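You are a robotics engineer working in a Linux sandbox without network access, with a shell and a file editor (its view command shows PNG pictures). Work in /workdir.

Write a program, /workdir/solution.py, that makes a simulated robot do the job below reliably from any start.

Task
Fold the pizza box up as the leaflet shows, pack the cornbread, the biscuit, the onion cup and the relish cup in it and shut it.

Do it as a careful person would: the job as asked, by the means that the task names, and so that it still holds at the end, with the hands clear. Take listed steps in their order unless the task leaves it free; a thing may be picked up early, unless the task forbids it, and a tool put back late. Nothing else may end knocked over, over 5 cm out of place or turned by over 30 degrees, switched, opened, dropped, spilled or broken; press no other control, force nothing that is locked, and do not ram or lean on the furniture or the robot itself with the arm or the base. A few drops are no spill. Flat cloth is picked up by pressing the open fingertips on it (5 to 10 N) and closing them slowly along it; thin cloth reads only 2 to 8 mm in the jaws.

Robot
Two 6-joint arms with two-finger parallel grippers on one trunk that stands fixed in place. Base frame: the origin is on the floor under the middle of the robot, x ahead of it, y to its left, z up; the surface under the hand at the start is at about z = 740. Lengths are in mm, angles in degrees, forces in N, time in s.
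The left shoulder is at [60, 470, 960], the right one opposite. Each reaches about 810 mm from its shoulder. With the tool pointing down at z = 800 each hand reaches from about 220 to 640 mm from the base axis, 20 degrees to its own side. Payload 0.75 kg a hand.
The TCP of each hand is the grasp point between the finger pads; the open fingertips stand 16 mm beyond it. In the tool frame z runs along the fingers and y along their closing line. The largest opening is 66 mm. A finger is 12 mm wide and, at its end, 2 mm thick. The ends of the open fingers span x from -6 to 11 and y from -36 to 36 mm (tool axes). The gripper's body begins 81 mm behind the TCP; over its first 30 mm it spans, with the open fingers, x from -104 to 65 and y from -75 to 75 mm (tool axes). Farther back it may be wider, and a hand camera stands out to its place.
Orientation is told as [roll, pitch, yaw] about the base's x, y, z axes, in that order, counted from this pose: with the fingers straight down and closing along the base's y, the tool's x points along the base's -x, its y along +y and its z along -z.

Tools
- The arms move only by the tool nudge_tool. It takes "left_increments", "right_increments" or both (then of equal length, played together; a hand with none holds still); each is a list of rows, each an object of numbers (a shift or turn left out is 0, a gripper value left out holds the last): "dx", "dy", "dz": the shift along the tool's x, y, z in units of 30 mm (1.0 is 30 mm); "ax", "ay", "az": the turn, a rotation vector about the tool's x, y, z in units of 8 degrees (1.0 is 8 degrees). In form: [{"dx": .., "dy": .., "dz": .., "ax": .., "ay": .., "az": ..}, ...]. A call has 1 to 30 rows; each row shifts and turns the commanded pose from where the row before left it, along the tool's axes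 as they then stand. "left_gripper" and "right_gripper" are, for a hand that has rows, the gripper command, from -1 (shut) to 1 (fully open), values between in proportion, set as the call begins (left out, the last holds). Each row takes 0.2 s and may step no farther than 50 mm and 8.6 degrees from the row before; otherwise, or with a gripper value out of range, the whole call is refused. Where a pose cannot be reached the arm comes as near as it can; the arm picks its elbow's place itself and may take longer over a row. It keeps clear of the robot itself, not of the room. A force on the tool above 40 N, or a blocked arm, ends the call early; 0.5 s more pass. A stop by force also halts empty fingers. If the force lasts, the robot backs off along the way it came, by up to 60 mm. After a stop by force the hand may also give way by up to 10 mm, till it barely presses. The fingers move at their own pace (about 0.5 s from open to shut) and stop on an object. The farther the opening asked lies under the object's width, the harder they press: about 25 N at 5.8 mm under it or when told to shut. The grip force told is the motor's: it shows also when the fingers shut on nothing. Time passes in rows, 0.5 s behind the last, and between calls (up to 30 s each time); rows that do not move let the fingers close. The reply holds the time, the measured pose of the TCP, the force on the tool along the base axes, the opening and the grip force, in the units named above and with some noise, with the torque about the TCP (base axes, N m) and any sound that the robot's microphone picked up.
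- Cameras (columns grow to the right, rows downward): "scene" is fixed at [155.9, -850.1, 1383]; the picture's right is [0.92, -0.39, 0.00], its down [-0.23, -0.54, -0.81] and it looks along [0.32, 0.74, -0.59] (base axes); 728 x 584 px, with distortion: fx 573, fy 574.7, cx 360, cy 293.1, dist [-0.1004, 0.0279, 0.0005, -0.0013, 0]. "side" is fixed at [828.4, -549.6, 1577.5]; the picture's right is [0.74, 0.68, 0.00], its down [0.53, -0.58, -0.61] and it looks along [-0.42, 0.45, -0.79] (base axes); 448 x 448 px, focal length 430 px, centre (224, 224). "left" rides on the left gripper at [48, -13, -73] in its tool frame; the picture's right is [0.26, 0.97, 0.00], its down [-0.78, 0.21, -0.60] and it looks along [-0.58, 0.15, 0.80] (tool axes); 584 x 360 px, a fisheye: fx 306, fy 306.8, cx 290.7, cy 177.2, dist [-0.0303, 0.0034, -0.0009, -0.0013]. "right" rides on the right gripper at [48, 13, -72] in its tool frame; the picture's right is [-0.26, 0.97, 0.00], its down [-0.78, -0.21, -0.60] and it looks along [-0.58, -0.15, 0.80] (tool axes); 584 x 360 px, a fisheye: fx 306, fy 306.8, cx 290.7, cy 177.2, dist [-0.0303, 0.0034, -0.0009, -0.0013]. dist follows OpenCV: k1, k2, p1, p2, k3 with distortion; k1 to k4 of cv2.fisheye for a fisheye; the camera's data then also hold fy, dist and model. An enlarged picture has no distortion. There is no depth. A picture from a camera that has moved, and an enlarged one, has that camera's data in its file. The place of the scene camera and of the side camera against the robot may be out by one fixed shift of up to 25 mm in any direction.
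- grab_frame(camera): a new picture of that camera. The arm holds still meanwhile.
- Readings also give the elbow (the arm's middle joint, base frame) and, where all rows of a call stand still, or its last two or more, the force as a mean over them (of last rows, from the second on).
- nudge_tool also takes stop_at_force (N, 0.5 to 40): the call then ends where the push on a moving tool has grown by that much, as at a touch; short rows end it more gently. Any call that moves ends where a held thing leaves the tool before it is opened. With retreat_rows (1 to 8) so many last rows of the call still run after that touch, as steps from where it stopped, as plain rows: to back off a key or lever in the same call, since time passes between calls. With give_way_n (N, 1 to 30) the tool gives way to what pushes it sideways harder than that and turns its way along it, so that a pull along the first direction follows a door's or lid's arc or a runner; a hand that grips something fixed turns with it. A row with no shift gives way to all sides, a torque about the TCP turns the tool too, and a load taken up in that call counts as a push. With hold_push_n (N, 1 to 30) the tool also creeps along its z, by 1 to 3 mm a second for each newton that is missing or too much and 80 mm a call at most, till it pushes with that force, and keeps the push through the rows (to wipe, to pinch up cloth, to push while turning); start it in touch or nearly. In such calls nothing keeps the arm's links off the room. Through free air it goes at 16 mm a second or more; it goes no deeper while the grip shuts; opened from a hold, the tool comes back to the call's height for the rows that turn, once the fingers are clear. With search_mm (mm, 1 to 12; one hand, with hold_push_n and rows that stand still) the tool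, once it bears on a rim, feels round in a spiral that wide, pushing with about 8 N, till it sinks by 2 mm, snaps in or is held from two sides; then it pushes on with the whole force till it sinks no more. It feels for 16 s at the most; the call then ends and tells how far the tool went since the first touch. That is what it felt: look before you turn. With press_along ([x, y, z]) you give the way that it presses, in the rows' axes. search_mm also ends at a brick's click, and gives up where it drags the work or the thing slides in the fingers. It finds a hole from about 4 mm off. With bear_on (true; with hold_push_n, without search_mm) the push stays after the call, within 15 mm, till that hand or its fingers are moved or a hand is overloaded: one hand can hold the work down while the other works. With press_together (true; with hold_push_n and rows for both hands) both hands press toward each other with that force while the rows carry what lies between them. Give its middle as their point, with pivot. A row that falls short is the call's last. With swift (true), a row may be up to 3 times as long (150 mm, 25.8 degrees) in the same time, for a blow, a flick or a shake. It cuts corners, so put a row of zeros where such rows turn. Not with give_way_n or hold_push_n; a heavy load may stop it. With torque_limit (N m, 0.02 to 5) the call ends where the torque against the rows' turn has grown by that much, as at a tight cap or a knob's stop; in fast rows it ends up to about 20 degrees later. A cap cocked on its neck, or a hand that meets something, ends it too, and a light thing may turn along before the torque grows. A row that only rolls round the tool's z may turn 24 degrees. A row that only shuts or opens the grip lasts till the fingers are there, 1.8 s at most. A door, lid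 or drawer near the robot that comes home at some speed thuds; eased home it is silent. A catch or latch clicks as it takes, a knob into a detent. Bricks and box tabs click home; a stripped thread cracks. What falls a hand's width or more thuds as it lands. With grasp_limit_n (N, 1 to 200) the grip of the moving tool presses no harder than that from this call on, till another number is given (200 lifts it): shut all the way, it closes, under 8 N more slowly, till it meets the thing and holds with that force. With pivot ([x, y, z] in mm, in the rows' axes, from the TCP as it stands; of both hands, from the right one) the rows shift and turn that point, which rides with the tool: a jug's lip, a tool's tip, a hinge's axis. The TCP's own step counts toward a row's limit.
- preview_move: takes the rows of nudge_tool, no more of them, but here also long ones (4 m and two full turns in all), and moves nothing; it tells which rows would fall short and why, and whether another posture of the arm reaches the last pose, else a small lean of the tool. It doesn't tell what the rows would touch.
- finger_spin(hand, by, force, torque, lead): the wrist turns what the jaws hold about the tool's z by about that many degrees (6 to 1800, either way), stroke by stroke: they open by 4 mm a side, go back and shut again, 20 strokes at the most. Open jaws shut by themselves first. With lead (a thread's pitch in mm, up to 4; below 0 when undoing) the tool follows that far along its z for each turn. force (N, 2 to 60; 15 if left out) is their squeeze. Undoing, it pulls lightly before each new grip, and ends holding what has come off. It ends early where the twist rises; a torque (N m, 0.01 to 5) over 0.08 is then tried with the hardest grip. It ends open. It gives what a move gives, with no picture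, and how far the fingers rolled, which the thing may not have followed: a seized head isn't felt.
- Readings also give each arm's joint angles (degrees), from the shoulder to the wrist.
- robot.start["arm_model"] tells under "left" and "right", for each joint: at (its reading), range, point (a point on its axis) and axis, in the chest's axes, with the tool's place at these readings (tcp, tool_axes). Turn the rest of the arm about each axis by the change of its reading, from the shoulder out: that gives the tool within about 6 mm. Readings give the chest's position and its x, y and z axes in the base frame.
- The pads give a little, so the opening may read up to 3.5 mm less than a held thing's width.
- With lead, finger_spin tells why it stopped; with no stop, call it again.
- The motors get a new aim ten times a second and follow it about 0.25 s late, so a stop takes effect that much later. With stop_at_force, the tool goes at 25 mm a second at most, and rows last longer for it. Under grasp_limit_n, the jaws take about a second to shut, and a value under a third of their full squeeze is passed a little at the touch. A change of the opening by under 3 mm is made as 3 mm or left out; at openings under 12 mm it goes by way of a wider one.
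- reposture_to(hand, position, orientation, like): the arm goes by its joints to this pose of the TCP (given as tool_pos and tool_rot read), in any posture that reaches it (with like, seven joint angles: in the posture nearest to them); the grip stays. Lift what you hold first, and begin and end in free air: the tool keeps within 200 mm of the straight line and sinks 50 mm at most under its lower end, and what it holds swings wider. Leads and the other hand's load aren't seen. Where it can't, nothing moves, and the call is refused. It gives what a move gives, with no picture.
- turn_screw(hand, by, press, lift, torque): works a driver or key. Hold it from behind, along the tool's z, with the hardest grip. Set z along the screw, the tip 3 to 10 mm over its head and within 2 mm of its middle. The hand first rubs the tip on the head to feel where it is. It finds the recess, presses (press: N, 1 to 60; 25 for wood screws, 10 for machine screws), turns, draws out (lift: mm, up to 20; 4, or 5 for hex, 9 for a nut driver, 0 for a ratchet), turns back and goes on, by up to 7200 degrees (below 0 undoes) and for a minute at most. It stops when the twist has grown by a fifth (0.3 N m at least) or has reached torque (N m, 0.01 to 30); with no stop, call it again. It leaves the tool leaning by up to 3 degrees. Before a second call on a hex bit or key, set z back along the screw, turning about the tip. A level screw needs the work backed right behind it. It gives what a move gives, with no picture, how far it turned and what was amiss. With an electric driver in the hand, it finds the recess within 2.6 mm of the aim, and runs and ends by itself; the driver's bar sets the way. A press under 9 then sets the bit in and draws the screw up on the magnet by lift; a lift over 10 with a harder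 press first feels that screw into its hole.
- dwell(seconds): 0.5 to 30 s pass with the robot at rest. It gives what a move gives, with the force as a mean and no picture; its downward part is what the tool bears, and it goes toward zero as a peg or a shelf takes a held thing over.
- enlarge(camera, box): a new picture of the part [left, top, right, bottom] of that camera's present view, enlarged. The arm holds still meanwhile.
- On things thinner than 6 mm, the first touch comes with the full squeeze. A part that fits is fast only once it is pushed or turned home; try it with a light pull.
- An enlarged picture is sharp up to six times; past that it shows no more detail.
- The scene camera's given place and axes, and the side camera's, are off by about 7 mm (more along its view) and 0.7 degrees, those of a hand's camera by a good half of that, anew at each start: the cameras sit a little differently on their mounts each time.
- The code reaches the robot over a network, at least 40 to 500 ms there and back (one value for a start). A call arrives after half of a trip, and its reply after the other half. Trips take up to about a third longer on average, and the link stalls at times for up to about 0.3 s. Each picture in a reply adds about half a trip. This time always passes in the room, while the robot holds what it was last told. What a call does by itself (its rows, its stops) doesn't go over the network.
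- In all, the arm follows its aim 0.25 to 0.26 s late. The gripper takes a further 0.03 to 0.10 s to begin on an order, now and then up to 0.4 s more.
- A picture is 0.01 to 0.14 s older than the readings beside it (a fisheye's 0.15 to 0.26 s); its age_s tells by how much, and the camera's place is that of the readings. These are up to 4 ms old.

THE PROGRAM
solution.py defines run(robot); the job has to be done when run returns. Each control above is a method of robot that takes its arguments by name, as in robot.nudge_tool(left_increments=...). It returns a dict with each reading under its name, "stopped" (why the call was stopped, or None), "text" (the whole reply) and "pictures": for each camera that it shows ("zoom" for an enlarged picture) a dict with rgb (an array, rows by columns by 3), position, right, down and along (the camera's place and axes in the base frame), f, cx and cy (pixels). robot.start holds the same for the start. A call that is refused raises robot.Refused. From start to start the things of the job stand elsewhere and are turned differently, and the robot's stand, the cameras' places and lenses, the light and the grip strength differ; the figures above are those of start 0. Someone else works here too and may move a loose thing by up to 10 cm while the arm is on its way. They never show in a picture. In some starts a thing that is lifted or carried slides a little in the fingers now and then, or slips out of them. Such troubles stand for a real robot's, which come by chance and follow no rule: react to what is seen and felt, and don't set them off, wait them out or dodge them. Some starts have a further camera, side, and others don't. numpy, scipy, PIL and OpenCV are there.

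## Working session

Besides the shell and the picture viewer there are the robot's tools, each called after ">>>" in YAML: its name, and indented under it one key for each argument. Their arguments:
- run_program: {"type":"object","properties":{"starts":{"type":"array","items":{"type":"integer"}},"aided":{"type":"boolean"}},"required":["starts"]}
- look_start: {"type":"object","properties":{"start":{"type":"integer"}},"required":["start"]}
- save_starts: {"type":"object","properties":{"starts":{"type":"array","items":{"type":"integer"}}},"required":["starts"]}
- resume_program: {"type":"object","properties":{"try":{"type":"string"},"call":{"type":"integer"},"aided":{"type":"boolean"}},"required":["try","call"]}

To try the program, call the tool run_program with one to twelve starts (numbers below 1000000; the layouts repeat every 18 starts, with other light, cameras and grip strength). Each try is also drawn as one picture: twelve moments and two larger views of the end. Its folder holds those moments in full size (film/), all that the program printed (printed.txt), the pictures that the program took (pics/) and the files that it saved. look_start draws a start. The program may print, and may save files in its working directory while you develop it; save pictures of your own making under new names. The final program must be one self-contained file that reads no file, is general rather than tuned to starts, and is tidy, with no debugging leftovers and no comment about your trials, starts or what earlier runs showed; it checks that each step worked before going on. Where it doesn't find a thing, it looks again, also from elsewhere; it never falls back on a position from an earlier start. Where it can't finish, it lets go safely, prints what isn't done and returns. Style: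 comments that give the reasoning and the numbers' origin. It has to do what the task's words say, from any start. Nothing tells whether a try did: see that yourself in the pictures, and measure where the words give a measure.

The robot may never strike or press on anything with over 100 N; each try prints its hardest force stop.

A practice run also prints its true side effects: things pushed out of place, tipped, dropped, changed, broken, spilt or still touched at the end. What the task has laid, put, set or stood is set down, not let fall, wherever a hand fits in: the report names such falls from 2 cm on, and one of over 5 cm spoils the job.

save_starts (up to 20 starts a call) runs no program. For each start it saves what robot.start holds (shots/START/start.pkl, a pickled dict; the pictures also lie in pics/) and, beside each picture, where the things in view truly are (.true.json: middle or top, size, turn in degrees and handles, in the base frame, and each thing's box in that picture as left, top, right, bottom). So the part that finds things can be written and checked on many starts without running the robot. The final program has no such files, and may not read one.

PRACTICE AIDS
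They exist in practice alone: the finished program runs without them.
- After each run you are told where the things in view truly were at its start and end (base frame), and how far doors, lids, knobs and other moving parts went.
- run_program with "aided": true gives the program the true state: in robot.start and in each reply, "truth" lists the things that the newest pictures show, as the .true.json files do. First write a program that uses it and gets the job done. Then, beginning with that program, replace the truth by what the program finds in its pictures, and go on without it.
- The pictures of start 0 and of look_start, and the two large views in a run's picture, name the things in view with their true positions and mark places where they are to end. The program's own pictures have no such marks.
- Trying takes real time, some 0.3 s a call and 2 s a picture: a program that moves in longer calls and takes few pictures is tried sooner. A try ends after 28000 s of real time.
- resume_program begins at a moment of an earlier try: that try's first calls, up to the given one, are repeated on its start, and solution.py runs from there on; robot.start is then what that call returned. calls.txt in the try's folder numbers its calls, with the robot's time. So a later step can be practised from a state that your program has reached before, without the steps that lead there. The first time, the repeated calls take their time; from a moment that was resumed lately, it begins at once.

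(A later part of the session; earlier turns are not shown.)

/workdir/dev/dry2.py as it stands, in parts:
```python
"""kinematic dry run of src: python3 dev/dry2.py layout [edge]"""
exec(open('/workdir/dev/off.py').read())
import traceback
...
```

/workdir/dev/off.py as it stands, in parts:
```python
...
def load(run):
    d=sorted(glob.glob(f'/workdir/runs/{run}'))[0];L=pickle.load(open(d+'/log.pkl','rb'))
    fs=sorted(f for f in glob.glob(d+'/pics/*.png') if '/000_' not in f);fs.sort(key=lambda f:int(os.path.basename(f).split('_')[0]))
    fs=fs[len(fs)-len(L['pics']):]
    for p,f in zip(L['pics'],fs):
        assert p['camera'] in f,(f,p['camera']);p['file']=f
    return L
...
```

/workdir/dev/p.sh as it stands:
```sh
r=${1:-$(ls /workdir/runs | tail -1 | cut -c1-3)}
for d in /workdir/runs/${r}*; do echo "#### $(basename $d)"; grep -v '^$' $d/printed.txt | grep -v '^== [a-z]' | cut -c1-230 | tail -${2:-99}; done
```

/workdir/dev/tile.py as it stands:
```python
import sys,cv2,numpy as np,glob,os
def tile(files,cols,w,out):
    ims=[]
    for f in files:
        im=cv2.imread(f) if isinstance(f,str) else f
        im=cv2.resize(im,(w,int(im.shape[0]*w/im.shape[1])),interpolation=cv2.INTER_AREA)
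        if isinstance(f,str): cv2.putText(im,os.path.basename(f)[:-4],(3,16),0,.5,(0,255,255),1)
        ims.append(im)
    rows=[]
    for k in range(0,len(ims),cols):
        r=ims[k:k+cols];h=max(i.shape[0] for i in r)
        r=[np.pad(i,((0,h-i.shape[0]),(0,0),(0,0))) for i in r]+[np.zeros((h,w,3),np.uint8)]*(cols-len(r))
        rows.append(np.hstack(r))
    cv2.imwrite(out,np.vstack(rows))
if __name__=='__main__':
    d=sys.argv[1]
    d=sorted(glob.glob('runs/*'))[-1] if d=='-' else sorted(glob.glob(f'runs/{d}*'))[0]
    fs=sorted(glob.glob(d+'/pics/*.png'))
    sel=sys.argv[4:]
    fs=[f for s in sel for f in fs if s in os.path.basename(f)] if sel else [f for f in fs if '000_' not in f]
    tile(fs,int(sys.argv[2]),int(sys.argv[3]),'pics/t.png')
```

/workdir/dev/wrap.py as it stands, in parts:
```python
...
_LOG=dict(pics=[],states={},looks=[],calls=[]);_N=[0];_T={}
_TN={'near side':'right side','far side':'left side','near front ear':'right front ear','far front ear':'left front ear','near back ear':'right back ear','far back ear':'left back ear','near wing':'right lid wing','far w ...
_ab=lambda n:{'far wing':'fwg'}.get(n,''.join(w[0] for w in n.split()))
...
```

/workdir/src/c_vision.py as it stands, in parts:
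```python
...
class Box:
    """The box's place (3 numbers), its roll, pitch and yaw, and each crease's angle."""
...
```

>>> run_program:
  starts: [1,4,7,11,12,15]
  aided: true

```text
start 1: the program ran to its end; ended at 1087 s after 552 calls; force stops 0; side effects: none; picture: runs/058_start1/film.png
truly, at the start (base frame, mm): pizza box middle [438.0, -76.0, 753.0], turned 180.0 degrees; cornbread middle [323.0, 236.0, 776.0], turned -88.0 degrees; pizza box inside top [438.0, -78.0, 755.0], turned 180.0 degrees; biscuit middle [397.0, 241.0, 769.0], turned 91.0 degrees; onion cup middle [481.0, 237.0, 766.0], turned 90.0 degrees; relish cup middle [560.0, 236.0, 766.0], turned 90.0 degrees; pizza box right side middle [319.0, -75.0, 753.0], turned to 0.0 degrees (shut 90.0, open 0.0); black packing board middle [437.0, -98.0, 746.0], turned -90.0 degrees; pizza box right front ear middle [321.0, 47.0, 753.0], turned to -0.0 degrees (shut 90.0, open 0.0); pizza box right back ear middle [319.0, -198.0, 753.0], turned to 0.0 degrees (shut 90.0, open 0.0); pizza box front wall middle [439.0, 47.0, 753.0], turned to 0.0 degrees (shut 90.0, open 0.0); pizza box back wall middle [437.0, -200.0, 753.0], turned to 0.0 degrees (shut 90.0, open 0.0); pizza box wall top middle [439.0, 77.0, 754.0], turned to 0.0 degrees (shut 90.0, open 0.0); pizza box inner wall middle [439.0, 106.0, 754.0], turned to 0.0 degrees (shut 90.0, open 0.0); pizza box left side middle [556.0, -77.0, 753.0], turned to 0.0 degrees (shut 90.0, open 0.0); pizza box left front ear middle [557.0, 45.0, 753.0], turned to -0.0 degrees (shut 90.0, open 0.0)
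truly, at the end (base frame, mm): pizza box middle [388.0, -47.0, 753.0], turned -178.0 degrees; cornbread middle [323.0, 236.0, 776.0], turned -88.0 degrees; pizza box inside top [388.0, -49.0, 755.0], turned -178.0 degrees; biscuit middle [396.0, 241.0, 769.0], turned 91.0 degrees; onion cup middle [481.0, 237.0, 766.0], turned 90.0 degrees; relish cup middle [560.0, 236.0, 766.0], turned 90.0 degrees; pizza box wall top middle [384.0, 46.0, 808.0], turned to 72.7 degrees (shut 90.0, open 0.0); pizza box front wall middle [384.0, 49.0, 780.0], turned to 89.8 degrees (shut 90.0, open 0.0); sheet pan middle [443.0, 333.0, 757.0], turned 141.0 degrees; pizza box lid middle [392.0, -170.0, 863.0], turned to 81.1 degrees (shut 90.0, open 0.0); pizza box lid flap middle [391.0, -125.0, 951.0], turned to 78.3 degrees (shut 90.0, open 0.0); pizza box right lid wing middle [305.0, -152.0, 861.0], turned to 91.8 degrees (shut 90.0, open 0.0); pizza box right side middle [296.0, -51.0, 780.0], turned to 88.3 degrees (shut 90.0, open 0.0); pizza box left side middle [480.0, -44.0, 780.0], turned to 88.3 degrees (shut 90.0, open 0.0); pizza box left lid wing middle [477.0, -146.0, 861.0], turned to 94.0 degrees (shut 90.0, open 0.0); pizza box back wall middle [392.0, -168.0, 764.0], turned to 23.2 degrees (shut 90.0, open 0.0)
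truly, parts that move: pizza box right side turns from 90 (shut) to 0 (open) degrees: 0 at the start, 0 to 137.6 on the way, 88.3 at the end; pizza box right front ear turns from 90 (shut) to 0 (open) degrees: -0 at the start, -4.3 to 146.8 on the way, 89.6 at the end; pizza box right back ear turns from 90 (shut) to 0 (open) degrees: 0 at the start, -4.5 to 172 on the way, 103.6 at the end; pizza box front wall turns from 90 (shut) to 0 (open) degrees: 0 at the start, -7.4 to 90.4 on the way, 89.8 at the end; pizza box back wall turns from 90 (shut) to 0 (open) degrees: 0 at the start, 0 to 42.3 on the way, 23.2 at the end; pizza box wall top turns from 90 (shut) to 0 (open) degrees: 0 at the start, -0.3 to 92.6 on the way, 72.7 at the end; pizza box inner wall turns from 90 (shut) to 0 (open) degrees: 0 at the start, 0 to 108.9 on the way, 92.7 at the end; pizza box left side turns from 90 (shut) to 0 (open) degrees: 0 at the start, 0 to 138.5 on the way, 88.3 at the end

start 4: the program ran to its end; ended at 1313 s after 628 calls; force stops 1, the hardest at 48 N; side effects: none; picture: runs/058_start4/film.png
truly, at the start (base frame, mm): pizza box middle [494.0, -171.0, 753.0], turned -179.0 degrees; cornbread middle [351.0, 140.0, 776.0], turned -86.0 degrees; pizza box inside top [494.0, -173.0, 755.0], turned -179.0 degrees; biscuit middle [431.0, 141.0, 769.0], turned 91.0 degrees; onion cup middle [530.0, 143.0, 766.0], turned 91.0 degrees; relish cup middle [609.0, 144.0, 766.0], turned 91.0 degrees; pizza box right side middle [376.0, -173.0, 753.0], turned to -0.0 degrees (shut 90.0, open 0.0); pizza box right back ear middle [378.0, -296.0, 753.0], turned to 0.0 degrees (shut 90.0, open 0.0); pizza box right front ear middle [374.0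, -51.0, 753.0], turned to -0.0 degrees (shut 90.0, open 0.0); black packing board middle [494.0, -193.0, 746.0], turned -89.0 degrees; sheet pan middle [493.0, 218.0, 757.0], turned -46.0 degrees; pizza box back wall middle [496.0, -294.0, 753.0], turned to 0.0 degrees (shut 90.0, open 0.0); pizza box front wall middle [492.0, -48.0, 753.0], turned to -0.0 degrees (shut 90.0, open 0.0); pizza box wall top middle [492.0, -18.0, 753.0], turned to 0.0 degrees (shut 90.0, open 0.0); pizza box inner wall middle [491.0, 11.0, 753.0], turned to 0.0 degrees (shut 90.0, open 0.0); pizza box right lid wing middle [390.0, -418.0, 753.0], turned to 0.0 degrees (shut 90.0, open 0.0)
truly, at the end (base frame, mm): pizza box middle [388.0, -75.0, 753.0], turned -177.0 degrees; cornbread middle [351.0, 140.0, 776.0], turned -86.0 degrees; pizza box inside top [388.0, -77.0, 755.0], turned -177.0 degrees; biscuit middle [431.0, 141.0, 769.0], turned 91.0 degrees; onion cup middle [530.0, 143.0, 766.0], turned 91.0 degrees; relish cup middle [609.0, 144.0, 766.0], turned 91.0 degrees; pizza box wall top middle [383.0, 18.0, 807.0], turned to 75.2 degrees (shut 90.0, open 0.0); pizza box front wall middle [382.0, 22.0, 780.0], turned to 89.7 degrees (shut 90.0, open 0.0); pizza box inner wall middle [383.0, 15.0, 782.0], turned to 103.7 degrees (shut 90.0, open 0.0); pizza box left front ear middle [445.0, 22.0, 781.0], turned to 89.9 degrees (shut 90.0, open 0.0); sheet pan middle [492.0, 219.0, 757.0], turned -46.0 degrees; pizza box lid flap middle [391.0, -139.0, 950.0], turned to 78.4 degrees (shut 90.0, open 0.0); pizza box lid middle [394.0, -190.0, 866.0], turned to 79.6 degrees (shut 90.0, open 0.0); pizza box right lid wing middle [307.0, -173.0, 863.0], turned to 93.2 degrees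 (shut 90.0, open 0.0); pizza box right side middle [296.0, -80.0, 780.0], turned to 88.4 degrees (shut 90.0, open 0.0); pizza box left side middle [480.0, -70.0, 780.0], turned to 88.4 degrees (shut 90.0, open 0.0)
truly, parts that move: pizza box right side turns from 90 (shut) to 0 (open) degrees: -0 at the start, -0.2 to 138.1 on the way, 88.4 at the end; pizza box right back ear turns from 90 (shut) to 0 (open) degrees: 0 at the start, -5.3 to 171.8 on the way, 103.6 at the end; pizza box right front ear turns from 90 (shut) to 0 (open) degrees: -0 at the start, -5.1 to 145.6 on the way, 89.6 at the end; pizza box back wall turns from 90 (shut) to 0 (open) degrees: 0 at the start, -0.3 to 53 on the way, 27.6 at the end; pizza box front wall turns from 90 (shut) to 0 (open) degrees: -0 at the start, -7 to 90.5 on the way, 89.7 at the end; pizza box wall top turns from 90 (shut) to 0 (open) degrees: 0 at the start, -0.1 to 94.9 on the way, 75.2 at the end; pizza box inner wall turns from 90 (shut) to 0 (open) degrees: 0 at the start, 0 to 109.1 on the way, 103.7 at the end; pizza box right lid wing turns from 90 (shut) to 0 (open) degrees: 0 at the start, 0 to 159 on the way, 93.2 at the end

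start 7: the program ran to its end; ended at 1125 s after 568 calls; force stops 0; side effects: none; picture: runs/058_start7/film.png
truly, at the start (base frame, mm): pizza box middle [445.0, -137.0, 753.0], turned 179.0 degrees; cornbread middle [331.0, 177.0, 770.0], turned -88.0 degrees; pizza box inside top [445.0, -139.0, 755.0], turned 179.0 degrees; biscuit middle [411.0, 177.0, 769.0], turned 89.0 degrees; onion cup middle [488.0, 179.0, 774.0], turned 88.0 degrees; relish cup middle [569.0, 175.0, 766.0], turned 89.0 degrees; pizza box right side middle [327.0, -136.0, 753.0], turned to 0.0 degrees (shut 90.0, open 0.0); pizza box right back ear middle [326.0, -258.0, 753.0], turned to 0.0 degrees (shut 90.0, open 0.0); pizza box right front ear middle [329.0, -13.0, 753.0], turned to -0.0 degrees (shut 90.0, open 0.0); black packing board middle [445.0, -159.0, 746.0], turned -91.0 degrees; pizza box back wall middle [444.0, -260.0, 753.0], turned to -0.0 degrees (shut 90.0, open 0.0); pizza box front wall middle [447.0, -14.0, 753.0], turned to -0.0 degrees (shut 90.0, open 0.0); pizza box wall top middle [447.0, 16.0, 753.0], turned to -0.0 degrees (shut 90.0, open 0.0); pizza box inner wall middle [447.0, 46.0, 753.0], turned to 0.0 degrees (shut 90.0, open 0.0); pizza box left side middle [563.0, -138.0, 753.0], turned to 0.0 degrees (shut 90.0, open 0.0); pizza box right lid wing middle [335.0, -380.0, 753.0], turned to 0.0 degrees (shut 90.0, open 0.0)
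truly, at the end (base frame, mm): pizza box middle [381.0, -60.0, 753.0], turned -177.0 degrees; cornbread middle [331.0, 178.0, 770.0], turned -88.0 degrees; pizza box inside top [381.0, -61.0, 755.0], turned -177.0 degrees; biscuit middle [410.0, 177.0, 769.0], turned 89.0 degrees; onion cup middle [486.0, 184.0, 774.0], turned 88.0 degrees; relish cup middle [568.0, 176.0, 766.0], turned 89.0 degrees; pizza box wall top middle [376.0, 34.0, 807.0], turned to 75.6 degrees (shut 90.0, open 0.0); sheet pan middle [422.0, 200.0, 757.0], turned 112.0 degrees; pizza box front wall middle [376.0, 37.0, 780.0], turned to 89.7 degrees (shut 90.0, open 0.0); pizza box inner wall middle [377.0, 30.0, 782.0], turned to 103.4 degrees (shut 90.0, open 0.0); pizza box lid flap middle [385.0, -133.0, 953.0], turned to 79.0 degrees (shut 90.0, open 0.0); pizza box lid middle [387.0, -179.0, 866.0], turned to 77.7 degrees (shut 90.0, open 0.0); pizza box right lid wing middle [301.0, -162.0, 864.0], turned to 96.2 degrees (shut 90.0, open 0.0); pizza box left side middle [473.0, -55.0, 780.0], turned to 88.4 degrees (shut 90.0, open 0.0); pizza box right side middle [289.0, -64.0, 780.0], turned to 88.4 degrees (shut 90.0, open 0.0); pizza box left lid wing middle [470.0, -154.0, 864.0], turned to 97.4 degrees (shut 90.0, open 0.0)
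truly, parts that move: pizza box right side turns from 90 (shut) to 0 (open) degrees: 0 at the start, 0 to 137.5 on the way, 88.4 at the end; pizza box right back ear turns from 90 (shut) to 0 (open) degrees: 0 at the start, -4.4 to 151 on the way, 103.6 at the end; pizza box right front ear turns from 90 (shut) to 0 (open) degrees: -0 at the start, -4.3 to 144.7 on the way, 89.6 at the end; pizza box back wall turns from 90 (shut) to 0 (open) degrees: -0 at the start, -0 to 27.4 on the way, 27.4 at the end; pizza box front wall turns from 90 (shut) to 0 (open) degrees: -0 at the start, -5.8 to 90.4 on the way, 89.7 at the end; pizza box wall top turns from 90 (shut) to 0 (open) degrees: -0 at the start, -0.3 to 94.5 on the way, 75.6 at the end; pizza box inner wall turns from 90 (shut) to 0 (open) degrees: 0 at the start, 0 to 108.8 on the way, 103.4 at the end; pizza box left side turns from 90 (shut) to 0 (open) degrees: 0 at the start, 0 to 138.5 on the way, 88.4 at the end

start 11: the program ran to its end; ended at 1173 s after 570 calls; force stops 0; side effects: none; picture: runs/058_start11/film.png
truly, at the start (base frame, mm): pizza box middle [494.0, -31.0, 753.0], turned 179.0 degrees; cornbread middle [381.0, 284.0, 770.0], turned -88.0 degrees; pizza box inside top [494.0, -33.0, 755.0], turned 179.0 degrees; biscuit middle [461.0, 283.0, 769.0], turned 89.0 degrees; onion cup middle [540.0, 281.0, 770.0], turned 89.0 degrees; relish cup middle [619.0, 280.0, 770.0], turned 89.0 degrees; pizza box right side middle [376.0, -29.0, 753.0], turned to 0.0 degrees (shut 90.0, open 0.0); pizza box right back ear middle [374.0, -152.0, 753.0], turned to 0.0 degrees (shut 90.0, open 0.0); black packing board middle [493.0, -53.0, 746.0], turned -91.0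 degrees; pizza box back wall middle [492.0, -155.0, 753.0], turned to -0.0 degrees (shut 90.0, open 0.0); pizza box right front ear middle [378.0, 93.0, 753.0], turned to -0.0 degrees (shut 90.0, open 0.0); pizza box right lid wing middle [382.0, -274.0, 753.0], turned to 0.0 degrees (shut 90.0, open 0.0); sheet pan middle [499.0, 282.0, 757.0], turned -91.0 degrees; pizza box front wall middle [496.0, 92.0, 753.0], turned to -0.0 degrees (shut 90.0, open 0.0); pizza box lid middle [490.0, -272.0, 753.0], turned to 0.0 degrees (shut 90.0, open 0.0); pizza box wall top middle [496.0, 122.0, 753.0], turned to -0.0 degrees (shut 90.0, open 0.0)
truly, at the end (base frame, mm): pizza box middle [380.0, -55.0, 753.0], turned -173.0 degrees; cornbread middle [380.0, 284.0, 770.0], turned -88.0 degrees; pizza box inside top [381.0, -57.0, 755.0], turned -173.0 degrees; biscuit middle [460.0, 283.0, 769.0], turned 89.0 degrees; onion cup middle [539.0, 282.0, 770.0], turned 89.0 degrees; relish cup middle [618.0, 280.0, 770.0], turned 89.0 degrees; pizza box wall top middle [369.0, 37.0, 808.0], turned to 73.1 degrees (shut 90.0, open 0.0); pizza box front wall middle [368.0, 41.0, 780.0], turned to 89.8 degrees (shut 90.0, open 0.0); pizza box inner wall middle [369.0, 34.0, 782.0], turned to 105.8 degrees (shut 90.0, open 0.0); sheet pan middle [498.0, 282.0, 757.0], turned -91.0 degrees; pizza box lid flap middle [389.0, -125.0, 949.0], turned to 78.9 degrees (shut 90.0, open 0.0); pizza box lid middle [395.0, -173.0, 864.0], turned to 81.6 degrees (shut 90.0, open 0.0); pizza box right lid wing middle [308.0, -163.0, 861.0], turned to 93.8 degrees (shut 90.0, open 0.0); pizza box left side middle [472.0, -44.0, 780.0], turned to 88.3 degrees (shut 90.0, open 0.0); pizza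 box right side middle [289.0, -67.0, 780.0], turned to 88.3 degrees (shut 90.0, open 0.0); pizza box left lid wing middle [477.0, -141.0, 861.0], turned to 96.8 degrees (shut 90.0, open 0.0)
truly, parts that move: pizza box right side turns from 90 (shut) to 0 (open) degrees: 0 at the start, -0.2 to 138 on the way, 88.3 at the end; pizza box right back ear turns from 90 (shut) to 0 (open) degrees: 0 at the start, -5.1 to 150.1 on the way, 103.6 at the end; pizza box back wall turns from 90 (shut) to 0 (open) degrees: -0 at the start, -0 to 25.1 on the way, 25.1 at the end; pizza box right front ear turns from 90 (shut) to 0 (open) degrees: -0 at the start, -5 to 148.1 on the way, 89.6 at the end; pizza box right lid wing turns from 90 (shut) to 0 (open) degrees: 0 at the start, 0 to 158.5 on the way, 93.8 at the end; pizza box front wall turns from 90 (shut) to 0 (open) degrees: -0 at the start, -7.3 to 90.4 on the way, 89.8 at the end; pizza box lid turns from 90 (shut) to 0 (open) degrees: 0 at the start, -4 to 126 on the way, 81.6 at the end; pizza box wall top turns from 90 (shut) to 0 (open) degrees: -0 at the start, -0 to 93.8 on the way, 73.1 at the end

start 12: the program ran to its end; ended at 1108 s after 567 calls; force stops 0; side effects: none; picture: runs/058_start12/film.png
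truly, at the start (base frame, mm): pizza box middle [408.0, -102.0, 754.0], turned 180.0 degrees; cornbread middle [305.0, 183.0, 774.0], turned -78.0 degrees; pizza box inside top [408.0, -104.0, 755.0], turned 180.0 degrees; biscuit middle [379.0, 199.0, 769.0], turned 102.0 degrees; onion cup middle [452.0, 222.0, 773.0], turned 101.0 degrees; relish cup middle [528.0, 209.0, 766.0], turned 89.0 degrees; pizza box right side middle [289.0, -102.0, 754.0], turned to -0.0 degrees (shut 90.0, open 0.0); pizza box right front ear middle [290.0, 21.0, 754.0], turned to -0.0 degrees (shut 90.0, open 0.0); pizza box front wall middle [408.0, 21.0, 754.0], turned to -0.0 degrees (shut 90.0, open 0.0); black packing board middle [408.0, -124.0, 746.0], turned -90.0 degrees; pizza box wall top middle [408.0, 51.0, 754.0], turned to 0.0 degrees (shut 90.0, open 0.0); pizza box inner wall middle [408.0, 81.0, 753.0], turned to 0.0 degrees (shut 90.0, open 0.0); pizza box right back ear middle [289.0, -224.0, 753.0], turned to 0.0 degrees (shut 90.0, open 0.0); pizza box back wall middle [407.0, -225.0, 753.0], turned to 0.0 degrees (shut 90.0, open 0.0); pizza box left side middle [526.0, -102.0, 754.0], turned to -0.0 degrees (shut 90.0, open 0.0); pizza box left front ear middle [526.0, 20.0, 754.0], turned to -0.0 degrees (shut 90.0, open 0.0)
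truly, at the end (base frame, mm): pizza box middle [383.0, -46.0, 753.0], turned -177.0 degrees; cornbread middle [308.0, 185.0, 774.0], turned -75.0 degrees; pizza box inside top [383.0, -47.0, 755.0], turned -177.0 degrees; biscuit middle [379.0, 199.0, 769.0], turned 102.0 degrees; onion cup middle [451.0, 225.0, 773.0], turned 101.0 degrees; relish cup middle [528.0, 210.0, 766.0], turned 90.0 degrees; pizza box wall top middle [379.0, 48.0, 807.0], turned to 74.7 degrees (shut 90.0, open 0.0); pizza box front wall middle [378.0, 51.0, 780.0], turned to 89.7 degrees (shut 90.0, open 0.0); sheet pan middle [433.0, 252.0, 757.0], turned -65.0 degrees; pizza box inner wall middle [379.0, 44.0, 782.0], turned to 104.2 degrees (shut 90.0, open 0.0); pizza box lid flap middle [386.0, -116.0, 951.0], turned to 78.7 degrees (shut 90.0, open 0.0); pizza box lid middle [389.0, -164.0, 865.0], turned to 79.8 degrees (shut 90.0, open 0.0); pizza box right lid wing middle [302.0, -147.0, 863.0], turned to 94.3 degrees (shut 90.0, open 0.0); pizza box right side middle [291.0, -50.0, 780.0], turned to 88.3 degrees (shut 90.0, open 0.0); pizza box left side middle [475.0, -41.0, 780.0], turned to 88.3 degrees (shut 90.0, open 0.0); pizza box left lid wing middle [473.0, -139.0, 863.0], turned to 94.6 degrees (shut 90.0, open 0.0)
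truly, parts that move: pizza box right side turns from 90 (shut) to 0 (open) degrees: -0 at the start, -0 to 137.6 on the way, 88.3 at the end; pizza box right front ear turns from 90 (shut) to 0 (open) degrees: -0 at the start, -4.3 to 145.9 on the way, 89.6 at the end; pizza box front wall turns from 90 (shut) to 0 (open) degrees: -0 at the start, -7.9 to 90.4 on the way, 89.7 at the end; pizza box wall top turns from 90 (shut) to 0 (open) degrees: 0 at the start, -0.3 to 94.9 on the way, 74.7 at the end; pizza box inner wall turns from 90 (shut) to 0 (open) degrees: 0 at the start, 0 to 109 on the way, 104.2 at the end; pizza box right back ear turns from 90 (shut) to 0 (open) degrees: 0 at the start, -4.5 to 150.1 on the way, 103.6 at the end; pizza box back wall turns from 90 (shut) to 0 (open) degrees: 0 at the start, 0 to 26.5 on the way, 26.5 at the end; pizza box left side turns from 90 (shut) to 0 (open) degrees: -0 at the start, -0 to 138.9 on the way, 88.3 at the end

start 15: the program ran to its end; ended at 1256 s after 539 calls; force stops 2, the hardest at 49 N; side effects: none; picture: runs/058_start15/film.png
truly, at the start (base frame, mm): pizza box middle [448.0, -87.0, 753.0], turned 179.0 degrees; cornbread middle [340.0, 233.0, 774.0], turned -83.0 degrees; pizza box inside top [448.0, -89.0, 755.0], turned 179.0 degrees; biscuit middle [417.0, 227.0, 769.0], turned 89.0 degrees; onion cup middle [493.0, 226.0, 770.0], turned 92.0 degrees; relish cup middle [543.0, 232.0, 770.0], turned 69.0 degrees; sheet pan middle [435.0, 245.0, 757.0], turned 75.0 degrees; pizza box inner wall middle [452.0, 96.0, 753.0], turned to 0.0 degrees (shut 90.0, open 0.0); pizza box right side middle [329.0, -84.0, 753.0], turned to -0.0 degrees (shut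 90.0, open 0.0); pizza box wall top middle [451.0, 66.0, 753.0], turned to 0.0 degrees (shut 90.0, open 0.0); pizza box right back ear middle [327.0, -207.0, 753.0], turned to 0.0 degrees (shut 90.0, open 0.0); pizza box right front ear middle [332.0, 38.0, 753.0], turned to 0.0 degrees (shut 90.0, open 0.0); pizza box front wall middle [450.0, 36.0, 753.0], turned to 0.0 degrees (shut 90.0, open 0.0); black packing board middle [447.0, -109.0, 746.0], turned -91.0 degrees; pizza box back wall middle [445.0, -210.0, 753.0], turned to -0.0 degrees (shut 90.0, open 0.0); pizza box left front ear middle [568.0, 33.0, 753.0], turned to -0.0 degrees (shut 90.0, open 0.0)
truly, at the end (base frame, mm): pizza box middle [377.0, -52.0, 753.0], turned -179.0 degrees; cornbread middle [340.0, 235.0, 774.0], turned -85.0 degrees; pizza box inside top [377.0, -53.0, 755.0], turned -179.0 degrees; biscuit middle [417.0, 228.0, 769.0], turned 89.0 degrees; onion cup middle [492.0, 226.0, 770.0], turned 92.0 degrees; relish cup middle [542.0, 233.0, 770.0], turned 69.0 degrees; pizza box lid flap middle [380.0, -291.0, 927.0], turned to 76.1 degrees (shut 90.0, open 0.0); pizza box wall top middle [376.0, 42.0, 807.0], turned to 83.5 degrees (shut 90.0, open 0.0); pizza box lid middle [380.0, -253.0, 835.0], turned to 47.5 degrees (shut 90.0, open 0.0); pizza box right lid wing middle [293.0, -239.0, 850.0], turned to 91.4 degrees (shut 90.0, open 0.0); sheet pan middle [434.0, 245.0, 757.0], turned 75.0 degrees; pizza box front wall middle [376.0, 45.0, 780.0], turned to 89.5 degrees (shut 90.0, open 0.0); pizza box left lid wing middle [465.0, -237.0, 850.0], turned to 92.8 degrees (shut 90.0, open 0.0); pizza box inner wall middle [376.0, 38.0, 781.0], turned to 95.7 degrees (shut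 90.0, open 0.0); pizza box right side middle [285.0, -53.0, 780.0], turned to 89.0 degrees (shut 90.0, open 0.0); pizza box left side middle [469.0, -50.0, 780.0], turned to 89.0 degrees (shut 90.0, open 0.0)
truly, parts that move: pizza box inner wall turns from 90 (shut) to 0 (open) degrees: 0 at the start, 0 to 108.6 on the way, 95.7 at the end; pizza box right side turns from 90 (shut) to 0 (open) degrees: -0 at the start, -0 to 137.4 on the way, 89 at the end; pizza box wall top turns from 90 (shut) to 0 (open) degrees: 0 at the start, 0 to 88.3 on the way, 83.5 at the end; pizza box right back ear turns from 90 (shut) to 0 (open) degrees: 0 at the start, -4.3 to 150.5 on the way, 89.1 at the end; pizza box right front ear turns from 90 (shut) to 0 (open) degrees: 0 at the start, -4 to 146.9 on the way, 89.6 at the end; pizza box front wall turns from 90 (shut) to 0 (open) degrees: 0 at the start, -6.5 to 90.4 on the way, 89.5 at the end; pizza box back wall turns from 90 (shut) to 0 (open) degrees: -0 at the start, -0 to 22.4 on the way, 7.9 at the end; pizza box left front ear turns from 90 (shut) to 0 (open) degrees: -0 at the start, -4.4 to 146.5 on the way, 89.6 at the end
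```

```bash
cd /workdir && sh dev/p.sh | grep -v ' m0\.'
```

```text
#### 058_start1
  !! 305  ['heard: click, click']
FAILED 548 StepFailed('could not shut the lid') [('do', 1408)]
{'nudge_tool': 1292, 'dwell': 297, 'left': 22, 'right': 26, 'scene': 21, 'side': 11} cpu 36
#### 058_start11
  !! 324  ['heard: click, click']
FAILED 566 StepFailed('could not shut the lid') [('do', 1408)]
{'nudge_tool': 1331, 'dwell': 286, 'left': 25, 'right': 28, 'scene': 24, 'side': 13} cpu 38
#### 058_start12
  !! 320  ['heard: click, click']
FAILED 563 StepFailed('could not shut the lid') [('do', 1408)]
{'nudge_tool': 1274, 'dwell': 313, 'left': 23, 'right': 25, 'scene': 22, 'side': 11} cpu 38
#### 058_start15
  !! 303 stopped in row 6 (left hand): the held thing left the tool; the commanded pose is now the measured one []
  !! 321  ['heard: click, click']
  !! 513 stopped in row 12 (right hand): the force on the tool passed its limit at 49 N (the readings are from after th []
Trouble (shut the lid): stopped in row 12 (right hand): the force on the tool passed its limit at 49 N (the readings are from after the stop); the commanded pose is now the measured one
  !! 526 stopped in row 12 (right hand): the force on the tool passed its limit at 40 N (the readings are from after th []
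Trouble (shut the lid): stopped in row 12 (right hand): the force on the tool passed its limit at 40 N (the readings are from after the stop); the commanded pose is now the measured one
FAILED 535 StepFailed('could not shut the lid') [('do', 1408)]
{'nudge_tool': 1312, 'dwell': 267, 'left': 32, 'right': 37, 'scene': 27, 'side': 20} cpu 39
#### 058_start4
Trouble (start the sides): could not slide the blank to the edge
  !! 394  ['heard: click, click']
  !! 589 stopped in row 12 (right hand): the force on the tool passed its limit at 48 N (the readings are from after th []
Trouble (shut the lid): stopped in row 12 (right hand): the force on the tool passed its limit at 48 N (the readings are from after the stop); the commanded pose is now the measured one
FAILED 624 StepFailed('could not shut the lid') [('do', 1408)]
{'nudge_tool': 1432, 'dwell': 306, 'left': 32, 'right': 35, 'scene': 29, 'side': 18} cpu 45
#### 058_start7
  !! 321  ['heard: click, click']
FAILED 564 StepFailed('could not shut the lid') [('do', 1408)]
{'nudge_tool': 1304, 'dwell': 320, 'left': 23, 'right': 26, 'scene': 22, 'side': 10} cpu 38
```

```bash
cd /workdir; sh dev/p.sh 058 | grep -A4 -E 'nw=9' | grep -v nw=9 | cut -c1-150 | head -20; for n in 1 7 15; do grep -v '^$' runs/058_start$n/printed.txt | grep -A7 'crease the back' | cut -c1-170; done; cat > dev/calls.py <<'EOF'
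"""python3 dev/calls.py run first last [panel abbreviations]"""
exec(open('/workdir/dev/off.py').read())
L=pickle.load(open(glob.glob(f'/workdir/runs/{sys.argv[1]}/log.pkl')[0],'rb'))
S={'right side':'ns','left side':'fs','right front ear':'nfe','left front ear':'ffe','right back ear':'nbe','left back ear':'fbe','front wall':'fw','wall top':'wt','inner wall':'iw','back wall':'bw','lid':'l','right lid wing':'nw','left lid wing':'fwg','lid flap':'lf'}
for c in L['calls']:
    if int(sys.argv[2])<=c['n']<=int(sys.argv[3]):
        T={t['name'].replace('pizza box ',''):t for t in c.get('truth') or []};b=Box(c['box']);t=T.get('pizza box',{})
        o=f"{c['n']} {[l for l in c['line']][-1][0]} {np.int32(t.get('centre',[]))} t{t.get('tilt','')} "+' '.join(f"{S[k]}={v['now']:.0f}" for k,v in T.items() if S.get(k) in sys.argv[4:])
        for h in c['moved']: o+=f" |{h[0]} {np.int32(np.round((c['at'][h]-b.origin)@b.axes))} lag{np.int32(np.round(c['at'][h]-c['aims'][h][0]))} F{np.int32(c[h+'_contact_force'])} o{c[h+'_opening']:.0f}"
        print(' '.join(o.split()))
EOF
```

```text
444 m0.77 [377.9 -59.9  -0.4] [380.0, -54.0] 0.0 
470 m0.66 [378.2 -58.6  -0.3] [380.0, -53.0] 0.0 bw=39/16 l=12/43
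496 m0.71 [382.4 -52.7   0.4] [385.0, -47.0] 1.0 wt=90/76 bw=20/23 l=80/78 lf=48/78 nw=88/92 fwg=93
522 m0.71 [383.  -54.9   0.9] [385.0, -48.0] 2.0 wt=90/74 bw=50/34 l=107/123 lf=88/78 nw=113/100 fwg=112/100
--
462 m0.75 [390.6 -62.1  -0.5] [386.0, -58.0] 0.0 
488 m0.58 [391.4 -60.5  -0.3] [387.0, -58.0] 1.0 bw=38 l=12/42
FAILED 566 StepFailed('could not shut the lid') [('do', 1408)]
{'nudge_tool': 1331, 'dwell': 286, 'left': 25, 'right': 28, 'scene': 24, 'side': 13} cpu 38
#### 058_start12
64 m0.97 [ 409.2 -103.    -0.4] [408.0, -102.0] 0.0 
--
459 m0.80 [379.2 -59.6  -0.4] [377.0, -58.0] 0.0 
485 m0.59 [378.5 -58.3  -0.5] [377.0, -59.0] 0.0 bw=41 l=12/44
511 m0.71 [381.6 -50.2   0.3] [380.0, -50.0] 1.0 wt=90/78 iw=89/101 bw=27 l=75 lf=78 nw=80/94 fwg=95
FAILED 563 StepFailed('could not shut the lid') [('do', 1408)]
{'nudge_tool': 1274, 'dwell': 313, 'left': 23, 'right': 25, 'scene': 22, 'side': 11} cpu 38
#### 058_start15
64 m0.97 [448.7 -88.5  -1.7] [448.0, -87.0] -1.0 
--
== crease the back wall 444 t860 real1350
470 m0.66 [378.2 -58.6  -0.3] [380.0, -53.0] 0.0 bw=39/16 l=12/43
== shut the lid 470 t917 real1441
496 m0.71 [382.4 -52.7   0.4] [385.0, -47.0] 1.0 wt=90/76 bw=20/23 l=80/78 lf=48/78 nw=88/92 fwg=93
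522 m0.71 [383.  -54.9   0.9] [385.0, -48.0] 2.0 wt=90/74 bw=50/34 l=107/123 lf=88/78 nw=113/100 fwg=112/100
548 m0.75 [385.4 -53.    1.2] [388.0, -47.0] 2.0 wt=90/73 bw=21/23 l=82 lf=78 nw=89/92 fwg=94
FAILED 548 StepFailed('could not shut the lid') [('do', 1408)]
{'nudge_tool': 1292, 'dwell': 297, 'left': 22, 'right': 26, 'scene': 21, 'side': 11} cpu 36
== crease the back wall 460 t896 real1378
486 m0.60 [379.1 -61.1  -0.3] [381.0, -68.0] -1.0 bw=41 l=12/44
== shut the lid 486 t954 real1467
512 m0.77 [379.  -56.9   0.9] [380.0, -64.0] 0.0 wt=90/78 iw=89/101 bw=28 l=75 lf=78 nw=96 fwg=98
538 m0.71 [380.8 -56.7   1.4] [382.0, -63.0] 0.0 wt=90/76 iw=89/102 bw=28 l=77 lf=29/79 nw=95 fwg=98
564 m0.76 [379.2 -52.9   3.8] [381.0, -60.0] 3.0 wt=90/76 iw=89/103 bw=29 l=76/78 lf=79 nw=96 fwg=98
FAILED 564 StepFailed('could not shut the lid') [('do', 1408)]
{'nudge_tool': 1304, 'dwell': 320, 'left': 23, 'right': 26, 'scene': 22, 'side': 10} cpu 38
== crease the back wall 457 t1058 real1526
483 m0.53 [377.9 -53.4  -0.1] [377.0, -53.0] 1.0 iw=89/96 bw=39 l=12/52
== shut the lid 483 t1126 real1628
509 m0.74 [378.3 -52.8   0.3] [377.0, -52.0] 1.0 iw=89/96 bw=6 l=49 lf=74/76 nw=89/91 fwg=91/93
  !! 513 stopped in row 12 (right hand): the force on the tool passed its limit at 49 N (the readings are from after th []
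Trouble (shut the lid): stopped in row 12 (right hand): the force on the tool passed its limit at 49 N (the readings are from after the stop); the commanded pose is now t
522 m0.73 [378.4 -52.8   0.3] [377.0, -52.0] 1.0 iw=89/96 bw=6 l=49 lf=74/76 nw=89/91 fwg=91/93
  !! 526 stopped in row 12 (right hand): the force on the tool passed its limit at 40 N (the readings are from after th []
```

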